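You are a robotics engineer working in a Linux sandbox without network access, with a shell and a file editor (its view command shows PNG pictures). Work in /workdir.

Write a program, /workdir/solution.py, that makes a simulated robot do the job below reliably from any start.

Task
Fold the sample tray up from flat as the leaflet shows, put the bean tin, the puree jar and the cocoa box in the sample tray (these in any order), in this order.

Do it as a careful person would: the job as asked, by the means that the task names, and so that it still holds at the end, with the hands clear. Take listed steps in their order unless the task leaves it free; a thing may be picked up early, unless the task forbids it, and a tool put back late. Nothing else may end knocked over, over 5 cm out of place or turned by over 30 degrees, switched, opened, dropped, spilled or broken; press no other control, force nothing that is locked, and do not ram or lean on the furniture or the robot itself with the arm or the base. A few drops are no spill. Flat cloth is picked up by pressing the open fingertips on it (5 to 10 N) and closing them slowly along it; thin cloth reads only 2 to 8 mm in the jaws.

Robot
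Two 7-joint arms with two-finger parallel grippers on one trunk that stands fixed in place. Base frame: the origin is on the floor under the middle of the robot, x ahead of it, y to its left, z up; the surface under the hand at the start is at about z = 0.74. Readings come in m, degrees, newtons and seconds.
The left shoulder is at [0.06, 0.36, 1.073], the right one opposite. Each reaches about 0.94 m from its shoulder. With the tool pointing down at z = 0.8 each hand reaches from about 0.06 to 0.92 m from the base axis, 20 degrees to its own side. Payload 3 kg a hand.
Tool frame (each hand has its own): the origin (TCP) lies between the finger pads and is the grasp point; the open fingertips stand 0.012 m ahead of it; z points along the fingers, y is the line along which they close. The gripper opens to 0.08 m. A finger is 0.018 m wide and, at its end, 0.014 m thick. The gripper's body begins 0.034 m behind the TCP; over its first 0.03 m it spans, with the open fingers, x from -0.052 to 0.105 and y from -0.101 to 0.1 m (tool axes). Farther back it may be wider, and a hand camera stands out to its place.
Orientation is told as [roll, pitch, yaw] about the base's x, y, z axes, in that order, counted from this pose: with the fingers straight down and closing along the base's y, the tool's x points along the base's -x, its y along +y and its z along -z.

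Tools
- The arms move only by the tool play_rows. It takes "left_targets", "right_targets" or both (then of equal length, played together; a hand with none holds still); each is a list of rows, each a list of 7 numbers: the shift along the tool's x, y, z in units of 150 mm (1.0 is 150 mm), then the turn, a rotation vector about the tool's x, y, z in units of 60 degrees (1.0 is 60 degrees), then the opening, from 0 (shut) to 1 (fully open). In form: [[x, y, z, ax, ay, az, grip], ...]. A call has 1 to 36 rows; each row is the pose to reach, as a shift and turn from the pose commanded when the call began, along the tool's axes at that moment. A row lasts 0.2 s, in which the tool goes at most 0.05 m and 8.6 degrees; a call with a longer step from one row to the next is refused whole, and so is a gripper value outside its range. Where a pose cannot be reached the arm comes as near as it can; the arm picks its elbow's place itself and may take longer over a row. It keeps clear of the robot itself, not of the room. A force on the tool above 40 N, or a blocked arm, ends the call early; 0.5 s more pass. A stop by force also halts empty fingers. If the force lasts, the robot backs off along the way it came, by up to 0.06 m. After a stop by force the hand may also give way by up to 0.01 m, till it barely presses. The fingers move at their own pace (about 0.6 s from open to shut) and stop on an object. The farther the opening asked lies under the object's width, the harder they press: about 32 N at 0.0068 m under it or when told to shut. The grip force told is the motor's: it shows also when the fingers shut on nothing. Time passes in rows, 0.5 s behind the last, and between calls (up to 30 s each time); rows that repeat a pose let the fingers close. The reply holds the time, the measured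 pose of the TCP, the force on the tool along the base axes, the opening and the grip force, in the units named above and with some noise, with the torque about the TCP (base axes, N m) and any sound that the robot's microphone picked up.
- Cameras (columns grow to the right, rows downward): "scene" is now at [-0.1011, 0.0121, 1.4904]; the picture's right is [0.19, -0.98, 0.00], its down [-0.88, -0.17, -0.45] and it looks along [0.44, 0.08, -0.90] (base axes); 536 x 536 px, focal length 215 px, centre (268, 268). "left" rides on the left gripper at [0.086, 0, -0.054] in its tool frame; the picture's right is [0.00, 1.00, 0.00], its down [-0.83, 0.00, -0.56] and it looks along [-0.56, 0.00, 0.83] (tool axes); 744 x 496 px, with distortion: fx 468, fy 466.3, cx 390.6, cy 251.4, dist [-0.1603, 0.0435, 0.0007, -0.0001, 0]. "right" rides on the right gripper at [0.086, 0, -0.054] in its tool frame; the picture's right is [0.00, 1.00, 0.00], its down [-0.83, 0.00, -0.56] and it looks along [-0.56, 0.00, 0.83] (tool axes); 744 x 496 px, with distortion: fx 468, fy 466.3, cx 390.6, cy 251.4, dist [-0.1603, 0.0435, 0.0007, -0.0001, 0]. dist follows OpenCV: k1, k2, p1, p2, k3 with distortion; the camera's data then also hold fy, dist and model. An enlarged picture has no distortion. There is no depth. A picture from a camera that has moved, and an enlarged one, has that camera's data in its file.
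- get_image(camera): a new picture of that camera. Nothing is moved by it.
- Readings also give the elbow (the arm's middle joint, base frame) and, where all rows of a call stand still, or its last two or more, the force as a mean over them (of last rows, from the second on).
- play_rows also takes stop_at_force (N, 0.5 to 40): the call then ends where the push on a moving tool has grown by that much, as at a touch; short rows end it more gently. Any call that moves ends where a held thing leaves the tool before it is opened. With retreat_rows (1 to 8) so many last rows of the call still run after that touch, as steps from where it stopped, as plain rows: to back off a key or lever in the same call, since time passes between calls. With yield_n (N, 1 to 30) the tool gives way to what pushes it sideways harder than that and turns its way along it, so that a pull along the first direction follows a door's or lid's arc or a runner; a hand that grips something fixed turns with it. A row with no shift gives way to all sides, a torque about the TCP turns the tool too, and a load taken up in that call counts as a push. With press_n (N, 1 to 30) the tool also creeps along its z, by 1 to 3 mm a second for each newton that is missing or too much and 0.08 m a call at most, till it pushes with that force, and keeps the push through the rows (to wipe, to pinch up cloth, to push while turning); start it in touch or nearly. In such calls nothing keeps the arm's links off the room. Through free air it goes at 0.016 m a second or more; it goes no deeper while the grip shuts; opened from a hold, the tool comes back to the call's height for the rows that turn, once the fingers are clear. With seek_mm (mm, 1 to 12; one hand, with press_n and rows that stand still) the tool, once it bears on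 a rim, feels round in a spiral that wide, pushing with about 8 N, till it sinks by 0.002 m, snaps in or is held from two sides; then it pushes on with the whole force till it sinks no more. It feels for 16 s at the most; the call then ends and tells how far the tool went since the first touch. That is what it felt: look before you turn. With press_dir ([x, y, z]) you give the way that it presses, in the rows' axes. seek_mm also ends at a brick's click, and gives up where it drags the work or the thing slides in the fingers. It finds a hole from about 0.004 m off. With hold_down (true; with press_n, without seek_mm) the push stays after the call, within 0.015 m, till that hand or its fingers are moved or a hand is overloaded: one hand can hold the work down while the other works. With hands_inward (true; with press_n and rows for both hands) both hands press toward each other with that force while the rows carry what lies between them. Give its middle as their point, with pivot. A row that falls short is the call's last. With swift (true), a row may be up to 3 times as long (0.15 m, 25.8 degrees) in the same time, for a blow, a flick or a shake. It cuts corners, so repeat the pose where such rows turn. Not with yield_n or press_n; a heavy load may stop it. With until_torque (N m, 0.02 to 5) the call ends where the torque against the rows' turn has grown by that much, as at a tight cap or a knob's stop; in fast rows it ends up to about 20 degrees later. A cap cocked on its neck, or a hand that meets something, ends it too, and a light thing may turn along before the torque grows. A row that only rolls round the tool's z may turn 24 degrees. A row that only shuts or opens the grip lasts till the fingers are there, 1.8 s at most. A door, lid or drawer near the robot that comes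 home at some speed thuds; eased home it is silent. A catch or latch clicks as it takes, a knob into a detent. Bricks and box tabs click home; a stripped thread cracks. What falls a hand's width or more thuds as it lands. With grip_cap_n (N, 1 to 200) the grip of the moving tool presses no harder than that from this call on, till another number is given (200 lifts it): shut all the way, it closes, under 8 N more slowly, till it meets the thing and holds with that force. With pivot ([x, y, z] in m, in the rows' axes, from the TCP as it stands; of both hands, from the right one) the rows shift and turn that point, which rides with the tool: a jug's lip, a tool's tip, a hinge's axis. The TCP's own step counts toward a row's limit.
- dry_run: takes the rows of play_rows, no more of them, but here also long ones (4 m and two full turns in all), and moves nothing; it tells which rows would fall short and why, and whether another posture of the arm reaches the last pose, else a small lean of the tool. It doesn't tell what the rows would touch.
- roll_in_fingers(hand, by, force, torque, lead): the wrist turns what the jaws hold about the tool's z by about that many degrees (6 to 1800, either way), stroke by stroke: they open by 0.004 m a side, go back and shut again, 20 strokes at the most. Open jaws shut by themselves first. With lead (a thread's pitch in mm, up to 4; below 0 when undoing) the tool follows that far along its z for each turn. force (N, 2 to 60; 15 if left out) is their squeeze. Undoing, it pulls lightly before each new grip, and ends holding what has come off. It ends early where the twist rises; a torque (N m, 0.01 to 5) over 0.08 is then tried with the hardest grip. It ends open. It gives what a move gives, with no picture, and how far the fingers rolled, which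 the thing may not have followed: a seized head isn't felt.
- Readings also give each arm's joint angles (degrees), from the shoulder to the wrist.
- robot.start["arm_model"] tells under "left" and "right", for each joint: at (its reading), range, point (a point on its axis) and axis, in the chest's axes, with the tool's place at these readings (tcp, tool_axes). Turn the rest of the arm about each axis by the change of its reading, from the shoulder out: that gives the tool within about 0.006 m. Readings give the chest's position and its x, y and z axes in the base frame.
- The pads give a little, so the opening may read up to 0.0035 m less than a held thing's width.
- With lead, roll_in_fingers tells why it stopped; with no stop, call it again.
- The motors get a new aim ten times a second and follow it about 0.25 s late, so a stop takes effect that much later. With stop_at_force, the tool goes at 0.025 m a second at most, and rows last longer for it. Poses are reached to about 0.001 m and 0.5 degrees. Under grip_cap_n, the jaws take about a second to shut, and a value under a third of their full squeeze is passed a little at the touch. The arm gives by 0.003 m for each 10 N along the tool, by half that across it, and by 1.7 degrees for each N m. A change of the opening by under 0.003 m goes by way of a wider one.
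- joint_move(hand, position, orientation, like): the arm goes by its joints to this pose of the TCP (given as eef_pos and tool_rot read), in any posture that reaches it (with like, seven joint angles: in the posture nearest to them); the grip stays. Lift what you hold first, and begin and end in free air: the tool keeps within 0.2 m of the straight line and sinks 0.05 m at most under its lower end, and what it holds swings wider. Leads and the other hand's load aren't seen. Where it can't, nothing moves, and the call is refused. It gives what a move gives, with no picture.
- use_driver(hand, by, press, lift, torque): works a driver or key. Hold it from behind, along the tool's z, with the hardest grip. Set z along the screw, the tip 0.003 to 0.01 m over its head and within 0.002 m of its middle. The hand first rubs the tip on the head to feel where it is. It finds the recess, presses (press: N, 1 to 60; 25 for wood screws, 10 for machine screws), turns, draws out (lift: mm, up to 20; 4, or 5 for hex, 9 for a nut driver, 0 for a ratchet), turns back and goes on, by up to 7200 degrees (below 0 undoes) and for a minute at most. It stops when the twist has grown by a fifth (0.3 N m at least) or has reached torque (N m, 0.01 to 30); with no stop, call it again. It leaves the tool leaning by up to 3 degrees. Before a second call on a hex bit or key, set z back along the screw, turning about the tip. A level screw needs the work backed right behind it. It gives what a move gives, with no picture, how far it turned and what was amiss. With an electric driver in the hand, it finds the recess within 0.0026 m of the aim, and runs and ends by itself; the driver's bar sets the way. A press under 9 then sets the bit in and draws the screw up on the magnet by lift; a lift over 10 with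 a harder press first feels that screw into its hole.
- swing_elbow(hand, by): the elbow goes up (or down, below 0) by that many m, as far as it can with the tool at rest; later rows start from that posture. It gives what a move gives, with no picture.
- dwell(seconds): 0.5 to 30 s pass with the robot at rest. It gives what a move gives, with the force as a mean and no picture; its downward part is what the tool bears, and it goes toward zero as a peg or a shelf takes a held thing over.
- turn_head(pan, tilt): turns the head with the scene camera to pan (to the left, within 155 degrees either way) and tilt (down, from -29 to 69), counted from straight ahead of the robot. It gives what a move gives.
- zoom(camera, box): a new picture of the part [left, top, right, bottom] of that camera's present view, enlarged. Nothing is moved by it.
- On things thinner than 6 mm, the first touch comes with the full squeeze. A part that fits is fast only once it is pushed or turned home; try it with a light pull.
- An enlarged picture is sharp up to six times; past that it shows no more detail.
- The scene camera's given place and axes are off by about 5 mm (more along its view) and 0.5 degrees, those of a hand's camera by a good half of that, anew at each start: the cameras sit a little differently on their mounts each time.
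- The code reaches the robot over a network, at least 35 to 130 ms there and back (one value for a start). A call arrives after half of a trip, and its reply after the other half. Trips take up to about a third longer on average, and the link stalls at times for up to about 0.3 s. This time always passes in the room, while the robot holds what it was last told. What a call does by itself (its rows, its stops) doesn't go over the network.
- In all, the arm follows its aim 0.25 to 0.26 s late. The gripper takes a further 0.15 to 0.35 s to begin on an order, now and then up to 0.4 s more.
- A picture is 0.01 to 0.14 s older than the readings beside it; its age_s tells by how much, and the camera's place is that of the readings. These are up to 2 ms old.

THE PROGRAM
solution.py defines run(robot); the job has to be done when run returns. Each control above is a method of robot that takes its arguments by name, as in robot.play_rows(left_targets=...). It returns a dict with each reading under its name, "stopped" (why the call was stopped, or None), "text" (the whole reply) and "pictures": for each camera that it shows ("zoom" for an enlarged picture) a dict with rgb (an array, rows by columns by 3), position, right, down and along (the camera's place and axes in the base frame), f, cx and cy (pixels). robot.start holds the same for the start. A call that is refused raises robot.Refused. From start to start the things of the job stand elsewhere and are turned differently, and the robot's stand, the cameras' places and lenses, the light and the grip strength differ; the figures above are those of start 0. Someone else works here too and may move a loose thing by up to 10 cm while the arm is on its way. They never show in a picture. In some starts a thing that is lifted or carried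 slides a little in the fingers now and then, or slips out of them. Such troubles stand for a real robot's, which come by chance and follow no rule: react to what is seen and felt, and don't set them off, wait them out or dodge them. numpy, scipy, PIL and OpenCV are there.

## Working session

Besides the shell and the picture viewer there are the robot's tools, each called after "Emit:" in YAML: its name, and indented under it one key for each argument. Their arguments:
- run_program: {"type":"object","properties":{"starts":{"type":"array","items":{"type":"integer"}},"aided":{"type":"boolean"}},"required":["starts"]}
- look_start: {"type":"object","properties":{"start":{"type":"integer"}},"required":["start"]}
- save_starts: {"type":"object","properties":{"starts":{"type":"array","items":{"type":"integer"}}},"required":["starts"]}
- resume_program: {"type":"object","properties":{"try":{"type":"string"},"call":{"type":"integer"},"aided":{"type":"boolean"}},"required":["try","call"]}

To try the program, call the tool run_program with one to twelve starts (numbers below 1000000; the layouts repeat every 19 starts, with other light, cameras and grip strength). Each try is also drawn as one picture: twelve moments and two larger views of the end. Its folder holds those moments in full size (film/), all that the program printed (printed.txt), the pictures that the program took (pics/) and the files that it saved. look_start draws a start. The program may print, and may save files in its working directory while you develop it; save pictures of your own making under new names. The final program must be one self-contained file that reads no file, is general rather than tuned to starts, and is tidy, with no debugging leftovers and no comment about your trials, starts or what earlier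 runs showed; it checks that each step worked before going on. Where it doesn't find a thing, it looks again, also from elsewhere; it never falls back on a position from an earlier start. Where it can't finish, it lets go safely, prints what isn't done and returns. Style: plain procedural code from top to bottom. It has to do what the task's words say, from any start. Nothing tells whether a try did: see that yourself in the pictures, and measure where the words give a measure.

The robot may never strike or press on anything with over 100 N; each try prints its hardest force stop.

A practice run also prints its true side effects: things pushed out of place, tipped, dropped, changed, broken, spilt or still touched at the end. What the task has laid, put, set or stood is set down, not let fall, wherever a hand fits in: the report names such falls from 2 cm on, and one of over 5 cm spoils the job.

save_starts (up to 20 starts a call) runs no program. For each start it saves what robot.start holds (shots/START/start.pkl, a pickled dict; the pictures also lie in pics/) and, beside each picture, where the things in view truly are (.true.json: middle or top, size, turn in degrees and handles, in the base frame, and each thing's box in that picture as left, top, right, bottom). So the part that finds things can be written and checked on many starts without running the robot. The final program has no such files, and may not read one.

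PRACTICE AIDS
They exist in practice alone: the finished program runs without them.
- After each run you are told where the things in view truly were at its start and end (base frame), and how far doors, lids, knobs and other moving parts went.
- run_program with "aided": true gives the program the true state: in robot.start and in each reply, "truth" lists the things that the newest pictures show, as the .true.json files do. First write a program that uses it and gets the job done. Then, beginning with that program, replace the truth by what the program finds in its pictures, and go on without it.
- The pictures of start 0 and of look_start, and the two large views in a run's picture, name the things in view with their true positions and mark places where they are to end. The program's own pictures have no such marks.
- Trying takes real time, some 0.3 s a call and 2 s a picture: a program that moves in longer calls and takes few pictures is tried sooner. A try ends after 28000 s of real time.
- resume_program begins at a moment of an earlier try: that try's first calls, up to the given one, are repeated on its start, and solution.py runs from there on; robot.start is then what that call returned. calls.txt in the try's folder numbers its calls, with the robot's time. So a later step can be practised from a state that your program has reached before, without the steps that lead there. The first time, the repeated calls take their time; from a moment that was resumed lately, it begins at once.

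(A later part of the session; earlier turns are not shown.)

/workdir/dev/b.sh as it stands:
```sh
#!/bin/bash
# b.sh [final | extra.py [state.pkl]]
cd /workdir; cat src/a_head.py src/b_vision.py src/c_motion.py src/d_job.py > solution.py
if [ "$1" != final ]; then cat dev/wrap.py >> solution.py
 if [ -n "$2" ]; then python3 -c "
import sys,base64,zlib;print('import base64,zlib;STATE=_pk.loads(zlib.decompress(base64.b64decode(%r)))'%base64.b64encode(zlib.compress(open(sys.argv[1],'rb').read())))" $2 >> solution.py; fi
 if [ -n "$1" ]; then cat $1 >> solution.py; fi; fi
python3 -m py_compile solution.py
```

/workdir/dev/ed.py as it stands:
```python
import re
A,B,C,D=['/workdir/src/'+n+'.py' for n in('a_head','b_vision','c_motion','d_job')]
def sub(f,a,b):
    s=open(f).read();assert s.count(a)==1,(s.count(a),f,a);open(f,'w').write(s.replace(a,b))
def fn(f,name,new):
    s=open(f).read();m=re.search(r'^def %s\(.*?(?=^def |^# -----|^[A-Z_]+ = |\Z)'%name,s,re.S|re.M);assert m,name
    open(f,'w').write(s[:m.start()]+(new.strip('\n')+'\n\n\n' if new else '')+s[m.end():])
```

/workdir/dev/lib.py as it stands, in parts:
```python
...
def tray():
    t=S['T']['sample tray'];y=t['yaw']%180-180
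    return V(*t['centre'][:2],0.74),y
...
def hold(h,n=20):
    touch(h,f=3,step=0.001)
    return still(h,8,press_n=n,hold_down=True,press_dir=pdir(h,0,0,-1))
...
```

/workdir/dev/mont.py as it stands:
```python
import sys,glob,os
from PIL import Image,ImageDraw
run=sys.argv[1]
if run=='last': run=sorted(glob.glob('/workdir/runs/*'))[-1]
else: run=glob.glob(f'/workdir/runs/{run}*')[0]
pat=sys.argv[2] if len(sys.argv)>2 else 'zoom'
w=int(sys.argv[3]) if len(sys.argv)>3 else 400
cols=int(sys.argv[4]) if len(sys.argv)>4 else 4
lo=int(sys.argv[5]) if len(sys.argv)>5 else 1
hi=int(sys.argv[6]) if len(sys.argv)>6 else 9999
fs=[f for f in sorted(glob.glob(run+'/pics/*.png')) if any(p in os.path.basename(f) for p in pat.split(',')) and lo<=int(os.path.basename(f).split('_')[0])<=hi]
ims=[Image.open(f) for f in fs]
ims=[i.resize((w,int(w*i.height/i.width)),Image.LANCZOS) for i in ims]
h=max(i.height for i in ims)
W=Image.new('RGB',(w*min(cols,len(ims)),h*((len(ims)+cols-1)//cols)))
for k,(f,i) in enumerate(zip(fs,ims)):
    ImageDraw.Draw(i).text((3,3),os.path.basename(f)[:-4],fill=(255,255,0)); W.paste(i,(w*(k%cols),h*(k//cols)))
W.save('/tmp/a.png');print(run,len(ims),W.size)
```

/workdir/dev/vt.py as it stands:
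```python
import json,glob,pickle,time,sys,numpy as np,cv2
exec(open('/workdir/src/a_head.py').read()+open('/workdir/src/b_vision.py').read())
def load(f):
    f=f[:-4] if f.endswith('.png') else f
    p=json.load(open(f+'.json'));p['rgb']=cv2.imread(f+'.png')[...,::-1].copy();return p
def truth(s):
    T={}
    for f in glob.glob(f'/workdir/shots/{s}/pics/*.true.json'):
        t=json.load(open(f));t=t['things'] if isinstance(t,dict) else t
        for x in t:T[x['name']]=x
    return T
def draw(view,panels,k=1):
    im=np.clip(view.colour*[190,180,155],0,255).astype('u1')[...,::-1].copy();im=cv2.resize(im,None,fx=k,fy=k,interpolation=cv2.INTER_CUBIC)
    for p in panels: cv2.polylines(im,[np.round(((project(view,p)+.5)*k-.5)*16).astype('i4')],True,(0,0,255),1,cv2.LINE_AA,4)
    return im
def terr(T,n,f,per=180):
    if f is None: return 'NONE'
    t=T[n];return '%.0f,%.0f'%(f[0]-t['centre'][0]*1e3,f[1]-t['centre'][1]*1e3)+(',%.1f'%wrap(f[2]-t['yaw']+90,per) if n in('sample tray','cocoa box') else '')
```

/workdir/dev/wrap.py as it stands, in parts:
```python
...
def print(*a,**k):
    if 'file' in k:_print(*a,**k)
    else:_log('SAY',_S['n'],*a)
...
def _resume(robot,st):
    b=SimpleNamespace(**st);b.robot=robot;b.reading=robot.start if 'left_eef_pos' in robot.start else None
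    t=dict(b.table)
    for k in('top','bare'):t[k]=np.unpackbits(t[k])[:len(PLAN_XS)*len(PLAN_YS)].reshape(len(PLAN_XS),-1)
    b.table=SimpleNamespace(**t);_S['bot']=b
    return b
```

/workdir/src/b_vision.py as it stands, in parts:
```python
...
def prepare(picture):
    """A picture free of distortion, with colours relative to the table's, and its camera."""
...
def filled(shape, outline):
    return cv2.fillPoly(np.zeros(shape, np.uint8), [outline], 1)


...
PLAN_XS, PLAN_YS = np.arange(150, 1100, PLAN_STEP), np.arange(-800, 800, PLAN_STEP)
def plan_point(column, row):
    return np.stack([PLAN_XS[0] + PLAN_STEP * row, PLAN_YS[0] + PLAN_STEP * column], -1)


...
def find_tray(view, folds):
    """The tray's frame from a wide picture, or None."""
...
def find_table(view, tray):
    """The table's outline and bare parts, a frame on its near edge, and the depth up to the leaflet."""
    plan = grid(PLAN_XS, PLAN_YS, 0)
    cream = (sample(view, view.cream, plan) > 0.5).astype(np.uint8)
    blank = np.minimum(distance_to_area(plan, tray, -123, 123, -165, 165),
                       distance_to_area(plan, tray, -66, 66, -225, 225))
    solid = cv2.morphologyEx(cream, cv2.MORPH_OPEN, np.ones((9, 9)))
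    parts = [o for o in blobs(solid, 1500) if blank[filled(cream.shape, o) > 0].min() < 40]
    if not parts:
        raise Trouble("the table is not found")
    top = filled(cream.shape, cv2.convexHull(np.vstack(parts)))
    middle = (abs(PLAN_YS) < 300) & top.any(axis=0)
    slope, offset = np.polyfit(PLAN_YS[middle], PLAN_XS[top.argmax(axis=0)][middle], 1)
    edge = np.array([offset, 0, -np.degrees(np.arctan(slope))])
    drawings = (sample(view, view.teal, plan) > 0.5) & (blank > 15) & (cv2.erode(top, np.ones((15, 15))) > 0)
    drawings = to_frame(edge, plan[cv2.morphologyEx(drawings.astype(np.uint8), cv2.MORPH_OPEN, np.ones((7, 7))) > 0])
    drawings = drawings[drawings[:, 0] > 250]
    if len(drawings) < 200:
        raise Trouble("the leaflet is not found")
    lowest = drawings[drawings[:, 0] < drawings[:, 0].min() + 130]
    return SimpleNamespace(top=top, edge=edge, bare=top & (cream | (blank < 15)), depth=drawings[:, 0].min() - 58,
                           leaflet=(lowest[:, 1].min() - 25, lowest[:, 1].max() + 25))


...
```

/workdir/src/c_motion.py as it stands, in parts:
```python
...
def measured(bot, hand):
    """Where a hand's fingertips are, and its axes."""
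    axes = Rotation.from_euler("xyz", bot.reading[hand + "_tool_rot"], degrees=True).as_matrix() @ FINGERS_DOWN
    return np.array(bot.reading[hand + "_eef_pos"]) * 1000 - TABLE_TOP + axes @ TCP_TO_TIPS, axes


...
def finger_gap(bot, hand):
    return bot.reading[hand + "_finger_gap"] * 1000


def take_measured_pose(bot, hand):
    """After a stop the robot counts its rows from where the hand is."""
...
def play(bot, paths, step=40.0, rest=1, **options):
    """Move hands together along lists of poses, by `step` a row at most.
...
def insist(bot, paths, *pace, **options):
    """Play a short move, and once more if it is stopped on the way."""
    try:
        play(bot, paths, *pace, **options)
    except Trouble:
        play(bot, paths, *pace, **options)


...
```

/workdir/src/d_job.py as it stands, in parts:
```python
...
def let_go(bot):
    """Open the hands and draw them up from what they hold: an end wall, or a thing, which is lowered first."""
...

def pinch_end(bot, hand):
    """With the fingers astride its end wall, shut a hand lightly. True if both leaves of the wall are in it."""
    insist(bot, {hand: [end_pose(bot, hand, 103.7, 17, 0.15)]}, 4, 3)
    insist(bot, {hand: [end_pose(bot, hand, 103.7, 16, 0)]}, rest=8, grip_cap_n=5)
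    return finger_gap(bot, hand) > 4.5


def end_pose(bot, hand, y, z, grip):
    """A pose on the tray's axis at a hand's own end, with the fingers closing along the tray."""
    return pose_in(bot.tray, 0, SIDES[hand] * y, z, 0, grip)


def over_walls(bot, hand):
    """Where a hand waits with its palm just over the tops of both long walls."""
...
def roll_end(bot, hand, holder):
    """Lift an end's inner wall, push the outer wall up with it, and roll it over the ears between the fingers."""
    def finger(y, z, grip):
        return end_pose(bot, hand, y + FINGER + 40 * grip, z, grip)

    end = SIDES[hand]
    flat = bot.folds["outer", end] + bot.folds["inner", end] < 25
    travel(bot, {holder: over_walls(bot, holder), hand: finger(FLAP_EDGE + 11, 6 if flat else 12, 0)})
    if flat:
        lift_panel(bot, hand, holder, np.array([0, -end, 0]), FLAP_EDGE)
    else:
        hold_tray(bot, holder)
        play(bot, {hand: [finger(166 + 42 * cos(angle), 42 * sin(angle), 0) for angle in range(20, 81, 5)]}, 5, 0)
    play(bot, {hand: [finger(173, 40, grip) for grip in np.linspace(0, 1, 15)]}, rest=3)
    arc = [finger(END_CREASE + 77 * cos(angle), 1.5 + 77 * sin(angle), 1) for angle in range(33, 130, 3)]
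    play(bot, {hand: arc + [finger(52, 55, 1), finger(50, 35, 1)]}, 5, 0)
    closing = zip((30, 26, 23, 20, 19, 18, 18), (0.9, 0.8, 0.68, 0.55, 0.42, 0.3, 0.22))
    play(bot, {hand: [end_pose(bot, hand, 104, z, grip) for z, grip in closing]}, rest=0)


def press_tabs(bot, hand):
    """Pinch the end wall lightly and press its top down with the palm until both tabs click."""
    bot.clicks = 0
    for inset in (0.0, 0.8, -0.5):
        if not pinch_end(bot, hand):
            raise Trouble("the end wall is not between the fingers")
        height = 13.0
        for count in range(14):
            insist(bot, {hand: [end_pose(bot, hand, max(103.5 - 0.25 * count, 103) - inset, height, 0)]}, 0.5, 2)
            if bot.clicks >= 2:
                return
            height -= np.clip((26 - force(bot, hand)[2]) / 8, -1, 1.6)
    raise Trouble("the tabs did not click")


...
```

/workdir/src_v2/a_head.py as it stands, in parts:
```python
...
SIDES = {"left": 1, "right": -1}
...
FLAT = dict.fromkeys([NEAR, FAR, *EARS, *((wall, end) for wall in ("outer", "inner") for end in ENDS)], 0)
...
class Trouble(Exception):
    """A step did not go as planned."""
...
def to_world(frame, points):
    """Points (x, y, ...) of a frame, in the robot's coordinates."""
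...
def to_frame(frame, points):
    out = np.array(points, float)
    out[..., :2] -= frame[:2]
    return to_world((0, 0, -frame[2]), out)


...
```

```bash
cd /workdir; cat > dev/c.sh <<'E'
#!/bin/bash
# c.sh run lo hi : calls of a run
awk -v a=$2 -v b=$3 '/^#/{n=substr($1,2)+0; if(n>=a&&n<=b)print}' /workdir/runs/$1*/log.txt | sed -E 's/ \((left|right) hand\)//; s/; the commanded pose is now the measured one//; s/F changed by as much as was asked/touch/; s/<(close_end|raise_long_wall|fold_ears|bring_blank)//; s/insist<//' | grep -vE "${X:-zzz}" | cut -c1-${C:-150}
E
chmod +x dev/c.sh; X=meet_edge dev/c.sh 044_start2 256 300; echo; X=meet_edge dev/c.sh 044_start5 385 413
```

```text
#256 travel<roll_end l [-0.4 68.9 119.2] F [-0.2 -0.9 0.5] g0.1 r [0.6 -248.6 119.3] F [-0.6 -0.5 0.5] g0.2 t533 j26,13
#257 travel<roll_end swing_elbow left [29.7 21.1 1.1 122.5 -0.2 36.5 -60.3] None
#258 travel<roll_end l [-0.0 68.0 19.8] F [0.9 -0.7 -0.2] g0.1 r [-0.7 -249.2 7.1] F [-0.3 -0.2 -0.4] g0.2 t536 j1,8
#259 touch_down<lift_panel r [-0.4 -248.2 0.2] F [0.4 -0.2 -0.2] g0.2 stopped in row 15: touch t539 j1,7
#260 lift_panel<roll_end r [-0.4 -248.3 1.4] F [0.9 0.3 0.1] g0.2 t541 j1,7
#261 hold_tray<lift_panel l [-0.0 68.0 11.6] F [0.7 0.1 1.1] g0.1 stopped in row 10: touch t543 j1,7
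#262 bear_down<hold_tray l [3.8 67.2 11.2] F [1.1 4.8 21.7] g0.1 t546 j2,7
#263 lift_panel<roll_end r [-0.5 -241.8 1.2] F [0.5 0.6 -0.8] g0.2 t547 j2,7
#270 lift_panel<roll_end r [-1.5 -183.7 46.2] F [-0.1 -1.5 -0.2] g0.2 t561 j2,10
#271 roll_end r [0.1 -227.4 40.7] F [0.8 -1.0 1.4] g79.8 t565 j2,9
#272 roll_end r [0.0 -106.1 51.0] F [-0.0 0.1 1.0] g80.0 t573 j2,11
#273 roll_end r [-0.2 -104.8 35.1] F [0.3 1.5 0.8] g80.1 t574 j2,10
#274 roll_end r [-0.3 -104.1 20.5] F [-0.7 -0.3 5.5] g19.7 t576 j2,9
#275 pinch_end r [0.2 -106.2 19.8] F [1.5 -4.7 5.6] g14.1 t578 j2,9
#276 pinch_end r [0.2 -106.0 18.3] F [1.0 -5.5 4.7] g13.7 t580 j2,9
#277 press_tabs r [0.2 -106.4 15.4] F [-0.9 -5.1 5.6] g12.4 t582 j2,9
#278 press_tabs r [0.4 -106.2 15.4] F [0.6 -7.5 10.2] g12.5 t584 j2,9
#279 press_tabs r [0.6 -106.0 15.2] F [-4.8 -8.7 14.7] g12.8 t586 j2,9
#280 press_tabs r [0.7 -106.0 15.1] F [-1.7 -5.7 13.5] g12.9 t588 j2,9
#281 press_tabs r [0.7 -105.7 14.8] F [-4.0 -8.5 19.0] g13.4 t589 j2,8
#282 press_tabs r [0.8 -105.6 14.7] F [-4.7 -7.0 21.7] g13.5 t591 j2,8
#283 press_tabs r [0.9 -105.4 14.5] F [-3.4 -8.4 21.7] g13.7 t592 j2,8
#284 press_tabs r [1.0 -104.9 14.3] F [-3.8 -5.9 22.0] g13.9 t594 j2,8
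#285 press_tabs r [1.0 -104.9 14.1] F [-0.5 -5.8 20.0] g14.0 t595 j2,8
#286 press_tabs r [1.1 -104.8 13.8] F [-1.2 -6.2 23.3] g14.1 t596 j2,8
#287 press_tabs r [1.3 -104.5 13.1] F [-1.2 -6.4 22.9] g14.6 t598 j2,8
#288 press_tabs r [1.3 -104.6 13.0] F [-2.9 -7.2 23.0] g14.4 t600 j2,8
#289 press_tabs r [1.3 -104.5 13.0] F [-3.0 -7.3 25.5] g14.4 t601 j2,8
#290 press_tabs r [1.3 -104.5 13.0] F [-3.7 -8.2 26.9] g14.4 t602 j2,8
#291 pinch_end r [-0.6 -105.5 15.0] F [0.1 -3.2 -0.1] g12.8 t604 j2,9
#292 pinch_end r [-0.6 -106.0 15.2] F [0.2 -6.5 -0.7] g10.9 t606 j2,9
#293 press_tabs r [-0.4 -105.9 14.5] F [0.7 -6.3 4.3] g11.0 t609 j2,9
#294 press_tabs r [-0.5 -105.9 14.4] F [-0.1 -6.9 5.7] g11.0 t610 j2,9
#295 press_tabs r [-0.2 -105.7 14.1] F [-1.1 -7.2 10.6] g11.2 t612 j2,9
#296 press_tabs r [-0.2 -105.3 14.0] F [-2.2 -8.2 12.9] g11.6 t614 j2,9
#297 press_tabs r [-0.1 -105.2 13.8] F [-3.6 -7.6 15.5] g11.7 t616 j2,8
#298 press_tabs r [0.1 -105.2 13.6] F [-7.5 -7.4 21.1] g11.7 t617 j2,8
#299 press_tabs r [0.1 -105.2 13.6] F [-6.5 -7.8 20.5] g11.7 t618 j2,8
#300 press_tabs r [0.2 -105.2 13.7] F [-7.7 -8.3 18.4] g12.0 t620 j2,8

#385 pinch_end r [0.3 -104.3 17.3] F [0.9 -1.3 0.1] g13.1 t775 j22,11
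#386 pinch_end r [0.3 -105.7 16.6] F [1.9 -3.4 2.1] g9.3 t778 j22,10
#387 press_tabs r [0.3 -105.6 15.4] F [-0.5 -3.0 5.7] g9.3 t780 j22,10
#388 press_tabs r [0.5 -105.4 15.3] F [-0.2 -6.7 10.3] g9.2 t782 j22,10
#389 press_tabs r [0.7 -105.2 15.1] F [-3.2 -8.2 15.7] g9.4 t784 j22,9
#390 press_tabs r [1.2 -105.0 15.2] F [-2.4 -5.8 15.6] g9.5 t785 j22,9
#391 press_tabs r [1.4 -104.7 14.9] F [-4.7 -7.3 21.3] g9.9 t787 j22,9
#392 press_tabs r [1.6 -104.6 14.9] F [-4.6 -6.8 19.8] g10.0 t788 j22,9
#393 press_tabs r [1.6 -104.5 14.8] F [-2.4 -6.8 21.7] g10.0 t790 j22,9
#394 press_tabs r [1.5 -104.3 14.6] F [-2.5 -7.7 22.4] g10.0 t791 j22,9
#395 press_tabs r [1.6 -104.2 14.4] F [-2.5 -7.0 23.2] g10.4 t792 j22,9
#396 press_tabs r [1.7 -104.0 14.3] F [-5.6 -8.0 24.2] g10.5 t793 j22,9
#397 press_tabs r [1.8 -104.0 14.2] F [-2.7 -7.9 23.8] g10.5 t794 j22,9
#398 press_tabs r [1.9 -104.5 13.7] F [-2.1 -7.0 26.2] g10.4 t796 j22,9
#399 press_tabs r [1.9 -104.6 13.7] F [-2.5 -6.5 23.1] g10.0 t797 j22,9
#400 press_tabs r [1.9 -104.5 13.6] F [-3.3 -8.6 25.3] g10.0 t798 j22,9
#401 pinch_end r [0.6 -104.9 17.3] F [-0.2 0.5 0.2] g11.9 t800 j22,10
#402 pinch_end r [0.6 -106.1 16.7] F [1.2 -4.1 1.8] g6.3 t802 j22,10
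#403 press_tabs r [0.8 -105.5 15.0] F [-1.8 -10.5 8.6] g6.8 t805 j22,10
#404 press_tabs r [0.9 -105.4 15.0] F [-0.4 -10.7 12.7] g6.9 t806 j22,10
#405 press_tabs r [1.0 -105.2 14.8] F [-2.6 -10.2 13.8] g6.9 t808 j22,10
#406 press_tabs r [1.2 -105.1 14.6] F [-3.3 -7.9 16.6] g6.9 t810 j22,10
#407 press_tabs r [1.2 -104.9 14.4] F [-2.7 -8.7 19.4] g6.8 t812 j22,9
#408 press_tabs r [1.3 -104.8 14.3] F [-4.0 -8.8 19.1] g7.6 t813 j22,9
#409 press_tabs r [1.5 -104.6 14.1] F [-4.1 -8.9 22.9] g7.7 t814 j22,9
#410 press_tabs r [2.6 -104.7 13.8] F [0.7 -0.2 1.1] g6.3 stopped in row 3: F passed its limit at 40 N  t816 j22,9
#411 press_tabs r [2.4 -103.9 13.0] F [-0.4 -7.9 20.5] g6.7 t820 j22,9
#412 press_tabs r [2.3 -103.8 12.8] F [-1.1 -6.7 22.2] g6.7 heard: click click t822 j22,9
#413 let_go r [2.2 -103.8 13.1] F [-0.4 -0.7 -0.2] g79.3 t825 j22,9
```

```bash
cd /workdir; grep -E "swing_elbow|joint_move" runs/044_start16/log.txt | cut -c1-140 | head -12; grep -E "^SURVEY" runs/044_start5/log.txt | sed -n '1p;9,14p' | sed -E 's/box.*edge/edge/'; python3 dev/mont.py 044_start2 zoom 536 1 $(ls runs/044_start2/pics | tail -1 | cut -c1-3) 9999
```

```text
#31 travel<slide swing_elbow right [0.7 -2.7 46.2 156.7 4.8 25.1 70.4] None
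#46 travel<park swing_elbow left [-0.9 -33.5 -22.4 148.7 -13.4 63.2 -13.7] None
#54 travel<slide swing_elbow right [-14.1 -2.9 55.4 156.2 6.2 25.6 40.9] None
#76 travel<crease_long_wall swing_elbow right [52.6 -11.4 11.5 168.1 6.5 23.1 -30.7] None
#168 travel<drag swing_elbow right [28.8 3.3 26.4 150.5 -2.9 26.6 -32.4] None
#186 travel<crease_long_wall swing_elbow left [21.7 -11.1 27.9 166.1 13.5 24.5 37.6] None
#210 travel<inspect swing_elbow left [16.4 -3.5 31.0 138.5 22.5 64.2 34.0] None
#220 travel<inspect swing_elbow left [18.0 -3.7 29.9 137.9 22.0 64.5 34.8] None
#224 travel<drag swing_elbow right [32.8 -2.3 32.6 156.9 3.3 24.7 -27.6] None
#242 travel<inspect swing_elbow left [17.1 1.7 25.5 131.6 17.7 66.5 32.9] None
#246 travel<fold_ears swing_elbow left [18.9 0.2 26.8 154.1 -0.6 26.0 -43.5] None
#257 travel<crease_ear swing_elbow right [12.5 -25.9 50.7 173.3 41.6 30.7 -67.5] None
SURVEY 7 [469.8 -68.8 35.2] edge [251.0 0.0 -5.4] 514.1
SURVEY 184 [452.4 -16.3 -1.5] edge [251.0 0.0 -5.4] 514.1
SURVEY 199 [452.4 -15.8 -1.5] edge [251.0 0.0 -5.4] 514.1
SURVEY 221 [458.9 -16.3 -0.3] edge [251.0 0.0 -5.4] 514.1
SURVEY 237 [462.2 -23.7 -6.3] edge [251.0 0.0 -5.4] 514.1
SURVEY 255 [450.7 -19.2 -5.8] edge [251.0 0.0 -5.4] 514.1
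SURVEY 292 [449.9 -20.1 -6.3] edge [251.0 0.0 -5.4] 514.1
/workdir/runs/044_start2 1 (536, 536)
```

View /tmp/a.png

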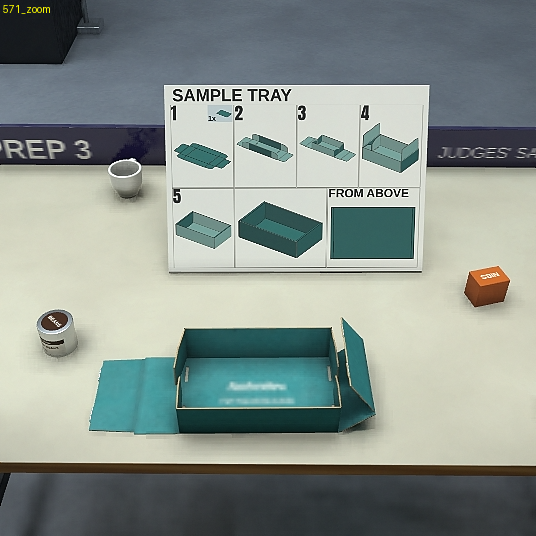

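```bash
cd /workdir; X=meet_edge dev/c.sh 044_start16 322 339; X=meet_edge dev/c.sh 044_start16 358 373;  X=meet_edge dev/c.sh 044_start16 404 416; X=meet_edge dev/c.sh 044_start5 448 460; grep -oE "^#[0-9]+ [a-z_<]+|j-?[0-9]+,-?[0-9]+$" runs/044_start16/log.txt | paste -sd' ' | sed 's/ #/\n#/g' | awk 'NF==3 && substr($1,2)+0>=243 && substr($1,2)+0<=312 {printf "%s:%s ", $1,$3}'
```

```text
#333 lift_panel<roll_end r [-0.5 -185.2 45.7] F [-0.4 0.0 0.1] g0.0 t697 j144,21
#334 roll_end r [-0.0 -227.8 39.3] F [0.4 -0.1 1.1] g79.9 t701 j144,16
#335 roll_end r [0.8 -106.6 49.7] F [0.3 0.4 0.3] g80.0 t709 j144,26
#336 roll_end r [1.0 -104.6 34.2] F [0.7 -0.3 -0.4] g80.0 t710 j144,21
#337 roll_end r [-0.1 -104.3 17.1] F [-0.2 -0.3 -0.2] g17.8 t713 j144,17
#338 pinch_end r [-0.3 -104.4 16.3] F [0.4 0.1 -0.3] g11.9 t714 j144,16
#339 pinch_end r [-0.7 -104.7 15.7] F [0.7 -0.5 0.4] g1.8 t716 j144,17
#358 roll_end r [-0.0 -186.2 40.0] F [0.8 0.4 0.5] g0.0 t753 j35,19
#359 roll_end r [0.2 -226.0 38.2] F [0.5 -0.3 0.0] g79.9 t757 j35,16
#360 roll_end r [0.4 -104.5 49.6] F [0.7 -1.2 0.9] g80.0 t765 j35,26
#361 roll_end r [-0.6 -102.1 34.3] F [-0.5 1.0 0.9] g80.0 t767 j35,21
#362 roll_end r [0.1 -102.0 15.8] F [0.5 5.6 -1.6] g18.7 t769 j35,17
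#363 pinch_end r [-0.3 -104.6 15.7] F [0.3 0.9 0.0] g12.0 stopped in row 4: the held thing left the tool t771 j35,16
#364 pinch_end r [0.4 -103.8 16.8] F [1.0 1.6 0.7] g12.0 t773 j35,16
#365 pinch_end r [0.5 -105.1 16.6] F [0.1 -2.9 1.4] g6.2 t775 j35,16
#366 press_tabs r [0.4 -104.5 15.6] F [-0.2 -5.0 7.9] g6.2 t778 j35,16
#367 press_tabs r [0.5 -104.4 15.2] F [-1.9 -5.8 13.7] g6.2 t780 j35,15
#368 press_tabs r [0.7 -104.3 15.1] F [-1.2 -8.8 14.9] g6.3 t782 j35,15
#369 press_tabs r [0.9 -104.3 14.8] F [-1.1 -6.8 18.3] g6.3 t783 j35,14
#370 press_tabs r [1.0 -104.2 14.5] F [-0.7 -8.6 20.0] g6.4 t785 j35,14
#371 press_tabs r [1.0 -104.0 14.2] F [-2.5 -7.3 24.0] g6.8 t786 j35,14
#372 press_tabs r [1.1 -104.0 13.7] F [-0.0 -7.6 22.6] g6.8 t787 j35,14
#373 press_tabs r [1.2 -103.6 12.8] F [-1.4 -6.9 21.4] g7.4 heard: click click t789 j35,14
#404 lift_panel<roll_end l [0.6 184.6 47.0] F [1.3 0.7 0.7] g0.0 t851 j125,10
#405 roll_end l [0.9 226.1 40.2] F [-0.2 0.8 0.7] g79.5 t855 j128,10
#406 roll_end l [0.9 104.7 51.5] F [-0.4 0.6 1.5] g79.6 t863 j124,10
#407 roll_end l [0.4 103.3 35.0] F [0.1 -0.1 1.6] g79.6 t864 j130,10
#408 roll_end l [0.1 103.4 17.7] F [0.2 -1.8 1.6] g18.2 t867 j136,10
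#409 pinch_end l [0.3 102.6 16.5] F [-1.3 -3.1 0.9] g12.6 t868 j136,10
#410 pinch_end l [0.4 103.4 15.7] F [1.0 1.4 0.0] g7.3 t870 j136,10
#411 press_tabs l [0.4 104.0 15.4] F [-0.5 2.0 6.5] g6.6 t873 j136,10
#412 press_tabs l [0.5 103.9 15.3] F [-1.0 4.9 14.4] g6.6 t875 j136,10
#413 press_tabs l [0.6 103.7 15.1] F [-3.2 4.8 16.6] g6.7 t876 j136,10
#414 press_tabs l [0.5 103.5 14.4] F [-3.0 6.9 19.2] g7.5 t878 j136,10
#415 press_tabs l [0.7 103.5 13.7] F [-2.0 5.9 17.1] g7.4 t880 j137,10
#416 press_tabs l [0.8 103.9 12.6] F [-1.8 5.3 18.5] g7.2 heard: click click t881 j137,10
#448 roll_end l [1.0 105.8 52.0] F [-0.3 0.4 2.3] g79.7 t892 j22,5
#449 roll_end l [0.9 103.6 36.3] F [-0.3 -0.0 1.1] g79.7 t894 j20,5
#450 roll_end l [0.6 103.3 18.3] F [-0.1 -2.7 -0.2] g18.0 t896 j19,5
#451 pinch_end l [1.1 103.0 18.0] F [-1.0 -2.8 -0.5] g13.0 t898 j19,5
#452 pinch_end l [0.8 104.3 17.0] F [1.3 2.5 1.1] g6.3 t900 j19,5
#453 press_tabs l [0.9 104.3 16.9] F [-2.1 4.1 7.3] g6.3 t903 j19,5
#454 press_tabs l [1.1 104.2 16.5] F [-1.8 5.4 9.8] g6.1 t904 j18,5
#455 press_tabs l [1.1 104.1 15.1] F [-1.7 4.0 9.8] g6.0 t906 j18,5
#456 press_tabs l [1.4 104.1 14.9] F [-4.8 6.3 14.4] g6.0 t908 j18,5
#457 press_tabs l [1.5 104.0 14.8] F [-2.6 8.4 17.1] g6.1 t910 j18,5
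#458 press_tabs l [1.7 103.9 14.5] F [-4.4 6.2 19.9] g6.1 t911 j18,5
#459 press_tabs l [1.8 103.9 14.1] F [-4.4 7.6 22.1] g6.2 t912 j18,5
#460 press_tabs l [2.3 104.0 12.8] F [-5.9 6.4 19.9] g6.3 heard: click click t914 j18,5
#243:j26,-1 #245:j27,16 #247:j14,16 #248:j12,16 #249:j12,16 #250:j12,14 #251:j12,9 #252:j12,10 #253:j12,11 #254:j12,11 #255:j12,17 #256:j12,51 #258:j12,109 #259:j12,109 #260:j12,113 #261:j12,113 #262:j12,94 #263:j30,46 #266:j30,21 #268:j-11,21 #269:j-11,21 #274:j28,21 #276:j28,21 #278:j15,59 #280:j15,30 #281:j15,27 #282:j15,27 #283:j13,27 #284:j9,27 #285:j10,27 #286:j10,27 #287:j16,27 #288:j57,27 #290:j108,27 #291:j113,27 #292:j113,27 #293:j94,27 #294:j87,21 #296:j102,21 #297:j102,21 #299:j123,21 #301:j140,21 #306:j136,21 #308:j136,21 #310:j129,55 
```

```bash
cd /workdir; cat > /tmp/e.py <<'E'
import sys;sys.path.insert(0,'/workdir/dev')
from ed import *
sub(B,'''    top = filled(cream.shape, cv2.convexHull(np.vstack(parts)))
    middle = (abs(PLAN_YS) < 300) & top.any(axis=0)
    slope, offset = np.polyfit(PLAN_YS[middle], PLAN_XS[top.argmax(axis=0)][middle], 1)
    edge = np.array([offset, 0, -np.degrees(np.arctan(slope))])
''','''    # The near edge is the line that most of the border lies on; the arms and the blank hide parts of it.
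    shown = cv2.fillPoly(np.zeros_like(cream), parts, 1)
    columns = np.flatnonzero((abs(PLAN_YS) < 450) & shown.any(axis=0))
    border = plan_point(columns, shown.argmax(axis=0)[columns])
    edge = max((np.array([x, 0, yaw]) for x in range(150, 600, 2) for yaw in np.arange(-10, 10.1, 0.5)),
               key=lambda line: np.maximum(5 - abs(to_frame(line, border)[:, 0]), 0).sum())
    top = filled(cream.shape, cv2.convexHull(np.vstack(parts))) & (to_frame(edge, plan)[..., 0] > 0)
''')
fn(D,'pinch_end','''
def pinch_end(bot, hand):
    """Squeeze the end wall's two leaves together, the palm clear of its top, then ease off to a light hold."""
    insist(bot, {hand: [end_pose(bot, hand, 103.7, 22, 0.2)]}, 4, 3)
    for newtons in (10, 20, 35):
        insist(bot, {hand: [end_pose(bot, hand, 103.2, 22, 0)]}, rest=8, grip_cap_n=newtons)
        if finger_gap(bot, hand) < 6.8:
            break
    insist(bot, {hand: [end_pose(bot, hand, 103.7, 17, 0.12)]}, 4, 3)
    insist(bot, {hand: [end_pose(bot, hand, 103.7, 16, 0)]}, rest=8, grip_cap_n=5)
    if finger_gap(bot, hand) < 4.5:
        raise Trouble("the end wall is not between the fingers")
''')
sub(D,'''        if not pinch_end(bot, hand):
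            raise Trouble("the end wall is not between the fingers")
''','''        pinch_end(bot, hand)
''')
sub(D,"closing = zip((30, 26, 23, 20, 19, 18, 18),","closing = zip((30, 26, 24, 23, 22, 22, 22),")
E
python3 /tmp/e.py; cat > /tmp/t.py <<'E'
import sys;sys.path.insert(0,'/workdir/dev')
from vt import *
for run in ('044_start5','044_start16','044_start2','043_start5','041_start19'):
    f=sorted(glob.glob(f'/workdir/runs/{run}/pics/*scene.png'))[1];v=prepare(load(f));c=find_tray(v,FLAT);t=time.time();tb=find_table(v,c);print(run,tb.edge,round(tb.depth),round(time.time()-t,2))
for s in range(19):
    v=prepare(pickle.load(open(f'shots/{s}/start.pkl','rb'))['pictures']['scene']);T=truth(s)
    t=T['sample tray'];c=np.array([t['centre'][0]*1e3,t['centre'][1]*1e3,t['yaw']%180-90]);tb=find_table(v,c);print(s,tb.edge[[0,2]].tolist(),round(tb.depth),end='; ')
E
python3 /tmp/t.py
cat > dev/r3.py <<'E'
def main(robot):
    bot=_resume(robot,STATE)
    for h in SIDES: take_measured_pose(bot,h)
    bot.aim['left'][5]=0;bot.aim['right'][5]=1
    p=to_frame(bot.tray,measured(bot,'right')[0]);bot.tray=np.array([*to_world(bot.tray,p[:2]-(-0.2,-104.8)),bot.tray[2]])
    hand='right'
    try:
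        closing = zip((30, 26, 24, 23, 22, 22, 22), (0.9, 0.8, 0.68, 0.55, 0.42, 0.3, 0.22))
        play(bot, {hand: [end_pose(bot, hand, 104, z, grip) for z, grip in closing]}, rest=0)
        press_tabs(bot,hand)
    except Trouble as e: print(e)
    let_go(bot)
E
dev/b.sh dev/r3.py runs/044_start2/state255.pkl; grep -nE "^ *27[1-4]\b" runs/044_start2/calls.txt | cut -c1-150
```

```text
044_start5 [310.    0.   -0.5] 449 0.27
044_start16 [206.    0.    0.5] 357 0.24
044_start2 [456.    0.   -0.5] 363 0.24
043_start5 [308.    0.   -0.5] 449 0.23
041_start19 [248.   0.   0.] 428 0.24
0 [252.0, -0.5] 437; 1 [250.0, 0.0] 416; 2 [458.0, -0.5] 363; 3 [252.0, 0.0] 426; 4 [408.0, 0.0] 428; 5 [308.0, -0.5] 448; 6 [250.0, 0.0] 438; 7 [244.0, 0.5] 382; 8 [250.0, 0.0] 396; 9 [252.0, 0.5] 382; 10 [250.0, 0.0] 444; 11 [204.0, 0.5] 424; 12 [206.0, 0.0] 444; 13 [398.0, 0.0] 424; 14 [306.0, -0.5] 410; 15 [450.0, 0.0] 450; 16 [206.0, 0.5] 359; 17 [258.0, 0.0] 436; 18 [302.0, 0.0] 470; 271:271 565.2 s play_rows
272:272 573.0 s play_rows
273:273 574.3 s play_rows
274:274 576.4 s play_rows
```

Emit:
resume_program:
  try: "044_start2"
  call: 273
  aided: true

```text
start 2: the program ran to its end; ended at 665 s after 51 calls; force stops 0; side effects: sample tray front is still touched; sample tray back is still touched; picture: runs/045_start2/film.png
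truly, at the start (base frame, m): sample tray middle [0.616, -0.098, 0.741], turned -103.0 degrees; bean tin middle [0.512, 0.259, 0.765], turned -135.0 degrees; sample tray inside top [0.62, -0.099, 0.742], turned -103.0 degrees; puree jar middle [0.523, -0.284, 0.766], turned -74.0 degrees; cocoa box middle [0.762, -0.35, 0.763], turned 106.0 degrees; sample tray right inner wall middle [0.573, -0.289, 0.741], turned to 0.0 degrees (shut 90.0, open 0.0); sample tray right front ear middle [0.496, -0.207, 0.741], turned to 0.0 degrees (shut 90.0, open 0.0); sample tray left inner wall middle [0.659, 0.093, 0.741], turned to -0.0 degrees (shut 90.0, open 0.0); sample tray right wall top middle [0.58, -0.259, 0.741], turned to 0.0 degrees (shut 90.0, open 0.0); sample tray left wall top middle [0.653, 0.063, 0.741], turned to -0.0 degrees (shut 90.0, open 0.0); sample tray right outer wall middle [0.587, -0.229, 0.741], turned to -0.0 degrees (shut 90.0, open 0.0); sample tray left outer wall middle [0.646, 0.033, 0.741], turned to 0.0 degrees (shut 90.0, open 0.0); sample tray left front ear middle [0.555, 0.052, 0.741], turned to 0.0 degrees (shut 90.0, open 0.0); sample tray left back ear middle [0.736, 0.011, 0.741], turned to 0.0 degrees (shut 90.0, open 0.0); sample tray right back ear middle [0.678, -0.248, 0.741], turned to 0.0 degrees (shut 90.0, open 0.0); sample tray front wall middle [0.524, -0.077, 0.741], turned to 0.0 degrees (shut 90.0, open 0.0)
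truly, at the end (base frame, m): sample tray middle [0.557, -0.009, 0.741], turned -92.0 degrees; bean tin middle [0.652, 0.302, 0.765], turned -135.0 degrees; sample tray inside top [0.561, -0.009, 0.742], turned -92.0 degrees; puree jar middle [0.528, -0.419, 0.764], turned -74.0 degrees; cocoa box middle [0.762, -0.35, 0.763], turned 106.0 degrees; sample tray right wall top middle [0.554, -0.113, 0.798], turned to 87.1 degrees (shut 90.0, open 0.0); sample tray right inner wall middle [0.554, -0.11, 0.77], turned to 92.2 degrees (shut 90.0, open 0.0); sample tray right outer wall middle [0.554, -0.115, 0.77], turned to 89.5 degrees (shut 90.0, open 0.0); sample tray left front ear middle [0.521, 0.096, 0.771], turned to 89.2 degrees (shut 90.0, open 0.0); sample tray right front ear middle [0.515, -0.112, 0.771], turned to 89.5 degrees (shut 90.0, open 0.0); sample tray left back ear middle [0.6, 0.098, 0.771], turned to 81.0 degrees (shut 90.0, open 0.0); sample tray right back ear middle [0.593, -0.114, 0.771], turned to 89.5 degrees (shut 90.0, open 0.0); sample tray left outer wall middle [0.561, 0.125, 0.741], turned to 0.1 degrees (shut 90.0, open 0.0); sample tray left wall top middle [0.562, 0.156, 0.741], turned to 0.3 degrees (shut 90.0, open 0.0); sample tray front wall middle [0.488, -0.007, 0.769], turned to 84.7 degrees (shut 90.0, open 0.0); sample tray back wall middle [0.626, -0.011, 0.769], turned to 84.7 degrees (shut 90.0, open 0.0)
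truly, parts that move: sample tray right inner wall turns from 90 (shut) to 0 (open) degrees: 0 at the start, 0 to 125.9 on the way, 92.2 at the end; sample tray right front ear turns from 90 (shut) to 0 (open) degrees: 0 at the start, -16.8 to 153.8 on the way, 89.5 at the end; sample tray left inner wall turns from 90 (shut) to 0 (open) degrees: -0 at the start, -0 to 0.3 on the way, -0 at the end; sample tray right wall top turns from 90 (shut) to 0 (open) degrees: 0 at the start, 0 to 87.7 on the way, 87.1 at the end; sample tray left wall top turns from 90 (shut) to 0 (open) degrees: -0 at the start, -0.3 to 0.5 on the way, 0.3 at the end; sample tray right outer wall turns from 90 (shut) to 0 (open) degrees: -0 at the start, -0 to 90.6 on the way, 89.5 at the end; sample tray left outer wall turns from 90 (shut) to 0 (open) degrees: 0 at the start, 0 to 0.1 on the way, 0.1 at the end; sample tray left front ear turns from 90 (shut) to 0 (open) degrees: 0 at the start, -16.8 to 150.6 on the way, 89.2 at the end
```

```bash
cd /workdir; r=$(ls runs | tail -1); echo $r; dev/c.sh $r 1 45; grep -E "^(SAY|CRASH)" runs/$r/log.txt
```

```text
045_start2
#1 main r [0.0 -103.5 24.3] F [-1.9 -1.0 6.0] g20.0 t576 j2,10
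#2 pinch_end r [-0.1 -104.6 23.6] F [0.1 -4.4 4.4] g18.0 t578 j2,9
#3 pinch_end r [0.9 -106.2 22.8] F [-0.4 -11.7 8.0] g11.6 t580 j2,9
#4 pinch_end r [1.0 -107.4 22.9] F [2.4 -10.1 3.4] g5.8 t582 j2,9
#5 pinch_end r [-0.3 -104.4 17.1] F [0.6 -4.2 2.1] g10.9 t584 j2,9
#6 pinch_end r [-0.3 -104.4 16.9] F [0.4 -4.3 3.5] g10.9 t587 j2,9
#7 press_tabs r [-0.0 -106.3 15.4] F [-2.8 -9.6 9.0] g7.2 t589 j2,9
#8 press_tabs r [0.2 -106.1 15.3] F [-4.6 -10.7 12.5] g7.2 t591 j2,9
#9 press_tabs r [0.6 -106.3 15.2] F [-2.4 -12.3 14.1] g6.5 t593 j2,8
#10 press_tabs r [0.8 -105.9 14.9] F [-4.9 -11.7 17.5] g6.7 t595 j2,8
#11 press_tabs r [1.1 -105.7 14.6] F [-3.5 -9.9 16.5] g7.3 t597 j2,8
#12 press_tabs r [1.2 -105.5 14.4] F [-2.0 -9.5 19.0] g7.3 t599 j2,8
#13 press_tabs r [1.3 -105.3 14.1] F [-3.2 -9.7 21.6] g7.6 t600 j2,8
#14 press_tabs r [1.5 -104.7 13.8] F [-7.8 -12.5 26.3] g8.2 t602 j2,8
#15 press_tabs r [1.6 -104.7 13.8] F [-6.2 -11.2 24.0] g8.2 t603 j2,8
#16 press_tabs r [1.7 -104.6 13.8] F [-3.7 -12.5 26.3] g8.2 t604 j2,9
#17 press_tabs r [1.8 -104.6 13.8] F [-2.6 -10.2 22.1] g8.2 t605 j2,9
#18 press_tabs r [1.9 -104.5 13.8] F [-3.6 -11.4 27.3] g8.2 t606 j2,9
#19 press_tabs r [1.9 -104.5 13.8] F [-2.7 -11.3 25.2] g8.2 t608 j2,9
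#20 press_tabs r [2.0 -104.4 13.8] F [-3.7 -11.4 23.1] g8.2 t609 j2,9
#21 pinch_end r [-0.4 -102.4 22.0] F [1.1 -0.2 -0.5] g17.7 t612 j2,9
#22 pinch_end r [-0.2 -105.9 21.8] F [-0.7 -7.1 1.7] g6.1 t615 j2,9
#23 pinch_end r [-0.4 -104.3 17.4] F [0.3 -3.2 2.3] g9.0 t617 j2,9
#24 pinch_end r [0.1 -105.6 17.1] F [0.2 -7.8 2.4] g6.1 t619 j2,9
#25 press_tabs r [0.1 -105.5 17.0] F [-1.4 -9.7 10.5] g6.1 t622 j2,9
#26 press_tabs r [0.2 -105.4 17.0] F [-5.1 -13.1 14.8] g6.1 t624 j2,9
#27 press_tabs r [0.4 -105.3 16.9] F [-4.4 -13.7 14.9] g6.1 t625 j2,9
#28 press_tabs r [0.8 -105.2 15.4] F [-4.6 -13.6 19.0] g6.1 t627 j2,9
#29 press_tabs r [0.9 -105.1 15.3] F [-4.4 -13.1 16.7] g6.1 t628 j2,9
#30 press_tabs r [1.4 -105.1 14.5] F [-6.1 -14.7 23.2] g6.1 t630 j2,8
#31 press_tabs r [1.6 -105.1 14.5] F [-5.1 -12.3 20.7] g6.1 t631 j2,8
#32 press_tabs r [1.7 -105.0 14.4] F [-2.9 -10.6 22.3] g6.1 t632 j2,8
#33 press_tabs r [1.8 -104.9 14.4] F [-3.4 -11.2 22.7] g6.2 t633 j2,8
#34 press_tabs r [1.8 -104.9 14.3] F [-3.0 -11.5 23.6] g6.2 t634 j2,8
#35 press_tabs r [1.9 -104.9 14.3] F [-3.9 -12.1 22.6] g6.2 t636 j2,8
#36 press_tabs r [2.0 -104.8 14.3] F [-3.2 -10.9 23.2] g6.2 t637 j2,8
#37 press_tabs r [2.0 -104.8 14.2] F [-4.4 -11.7 26.0] g6.2 t638 j2,8
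#38 press_tabs r [2.1 -104.8 14.3] F [-4.4 -12.3 25.6] g6.2 t639 j2,8
#39 pinch_end r [-0.3 -103.5 22.1] F [-0.8 0.8 0.7] g16.3 t641 j2,9
#40 pinch_end r [-0.1 -104.6 22.0] F [-2.8 -5.9 1.3] g6.2 t644 j2,9
#41 pinch_end r [0.7 -103.2 16.5] F [0.4 -1.4 -0.5] g9.5 t646 j2,9
#42 pinch_end r [0.4 -104.9 16.4] F [0.0 -5.6 2.5] g6.3 t649 j2,9
#43 press_tabs r [0.6 -105.0 14.9] F [-0.1 -3.9 5.6] g6.4 t651 j2,9
#44 press_tabs r [0.7 -105.0 14.7] F [-1.1 -5.3 7.9] g6.4 t653 j2,9
#45 press_tabs r [0.8 -104.9 14.4] F [-3.5 -7.2 11.2] g6.2 t655 j2,8
```

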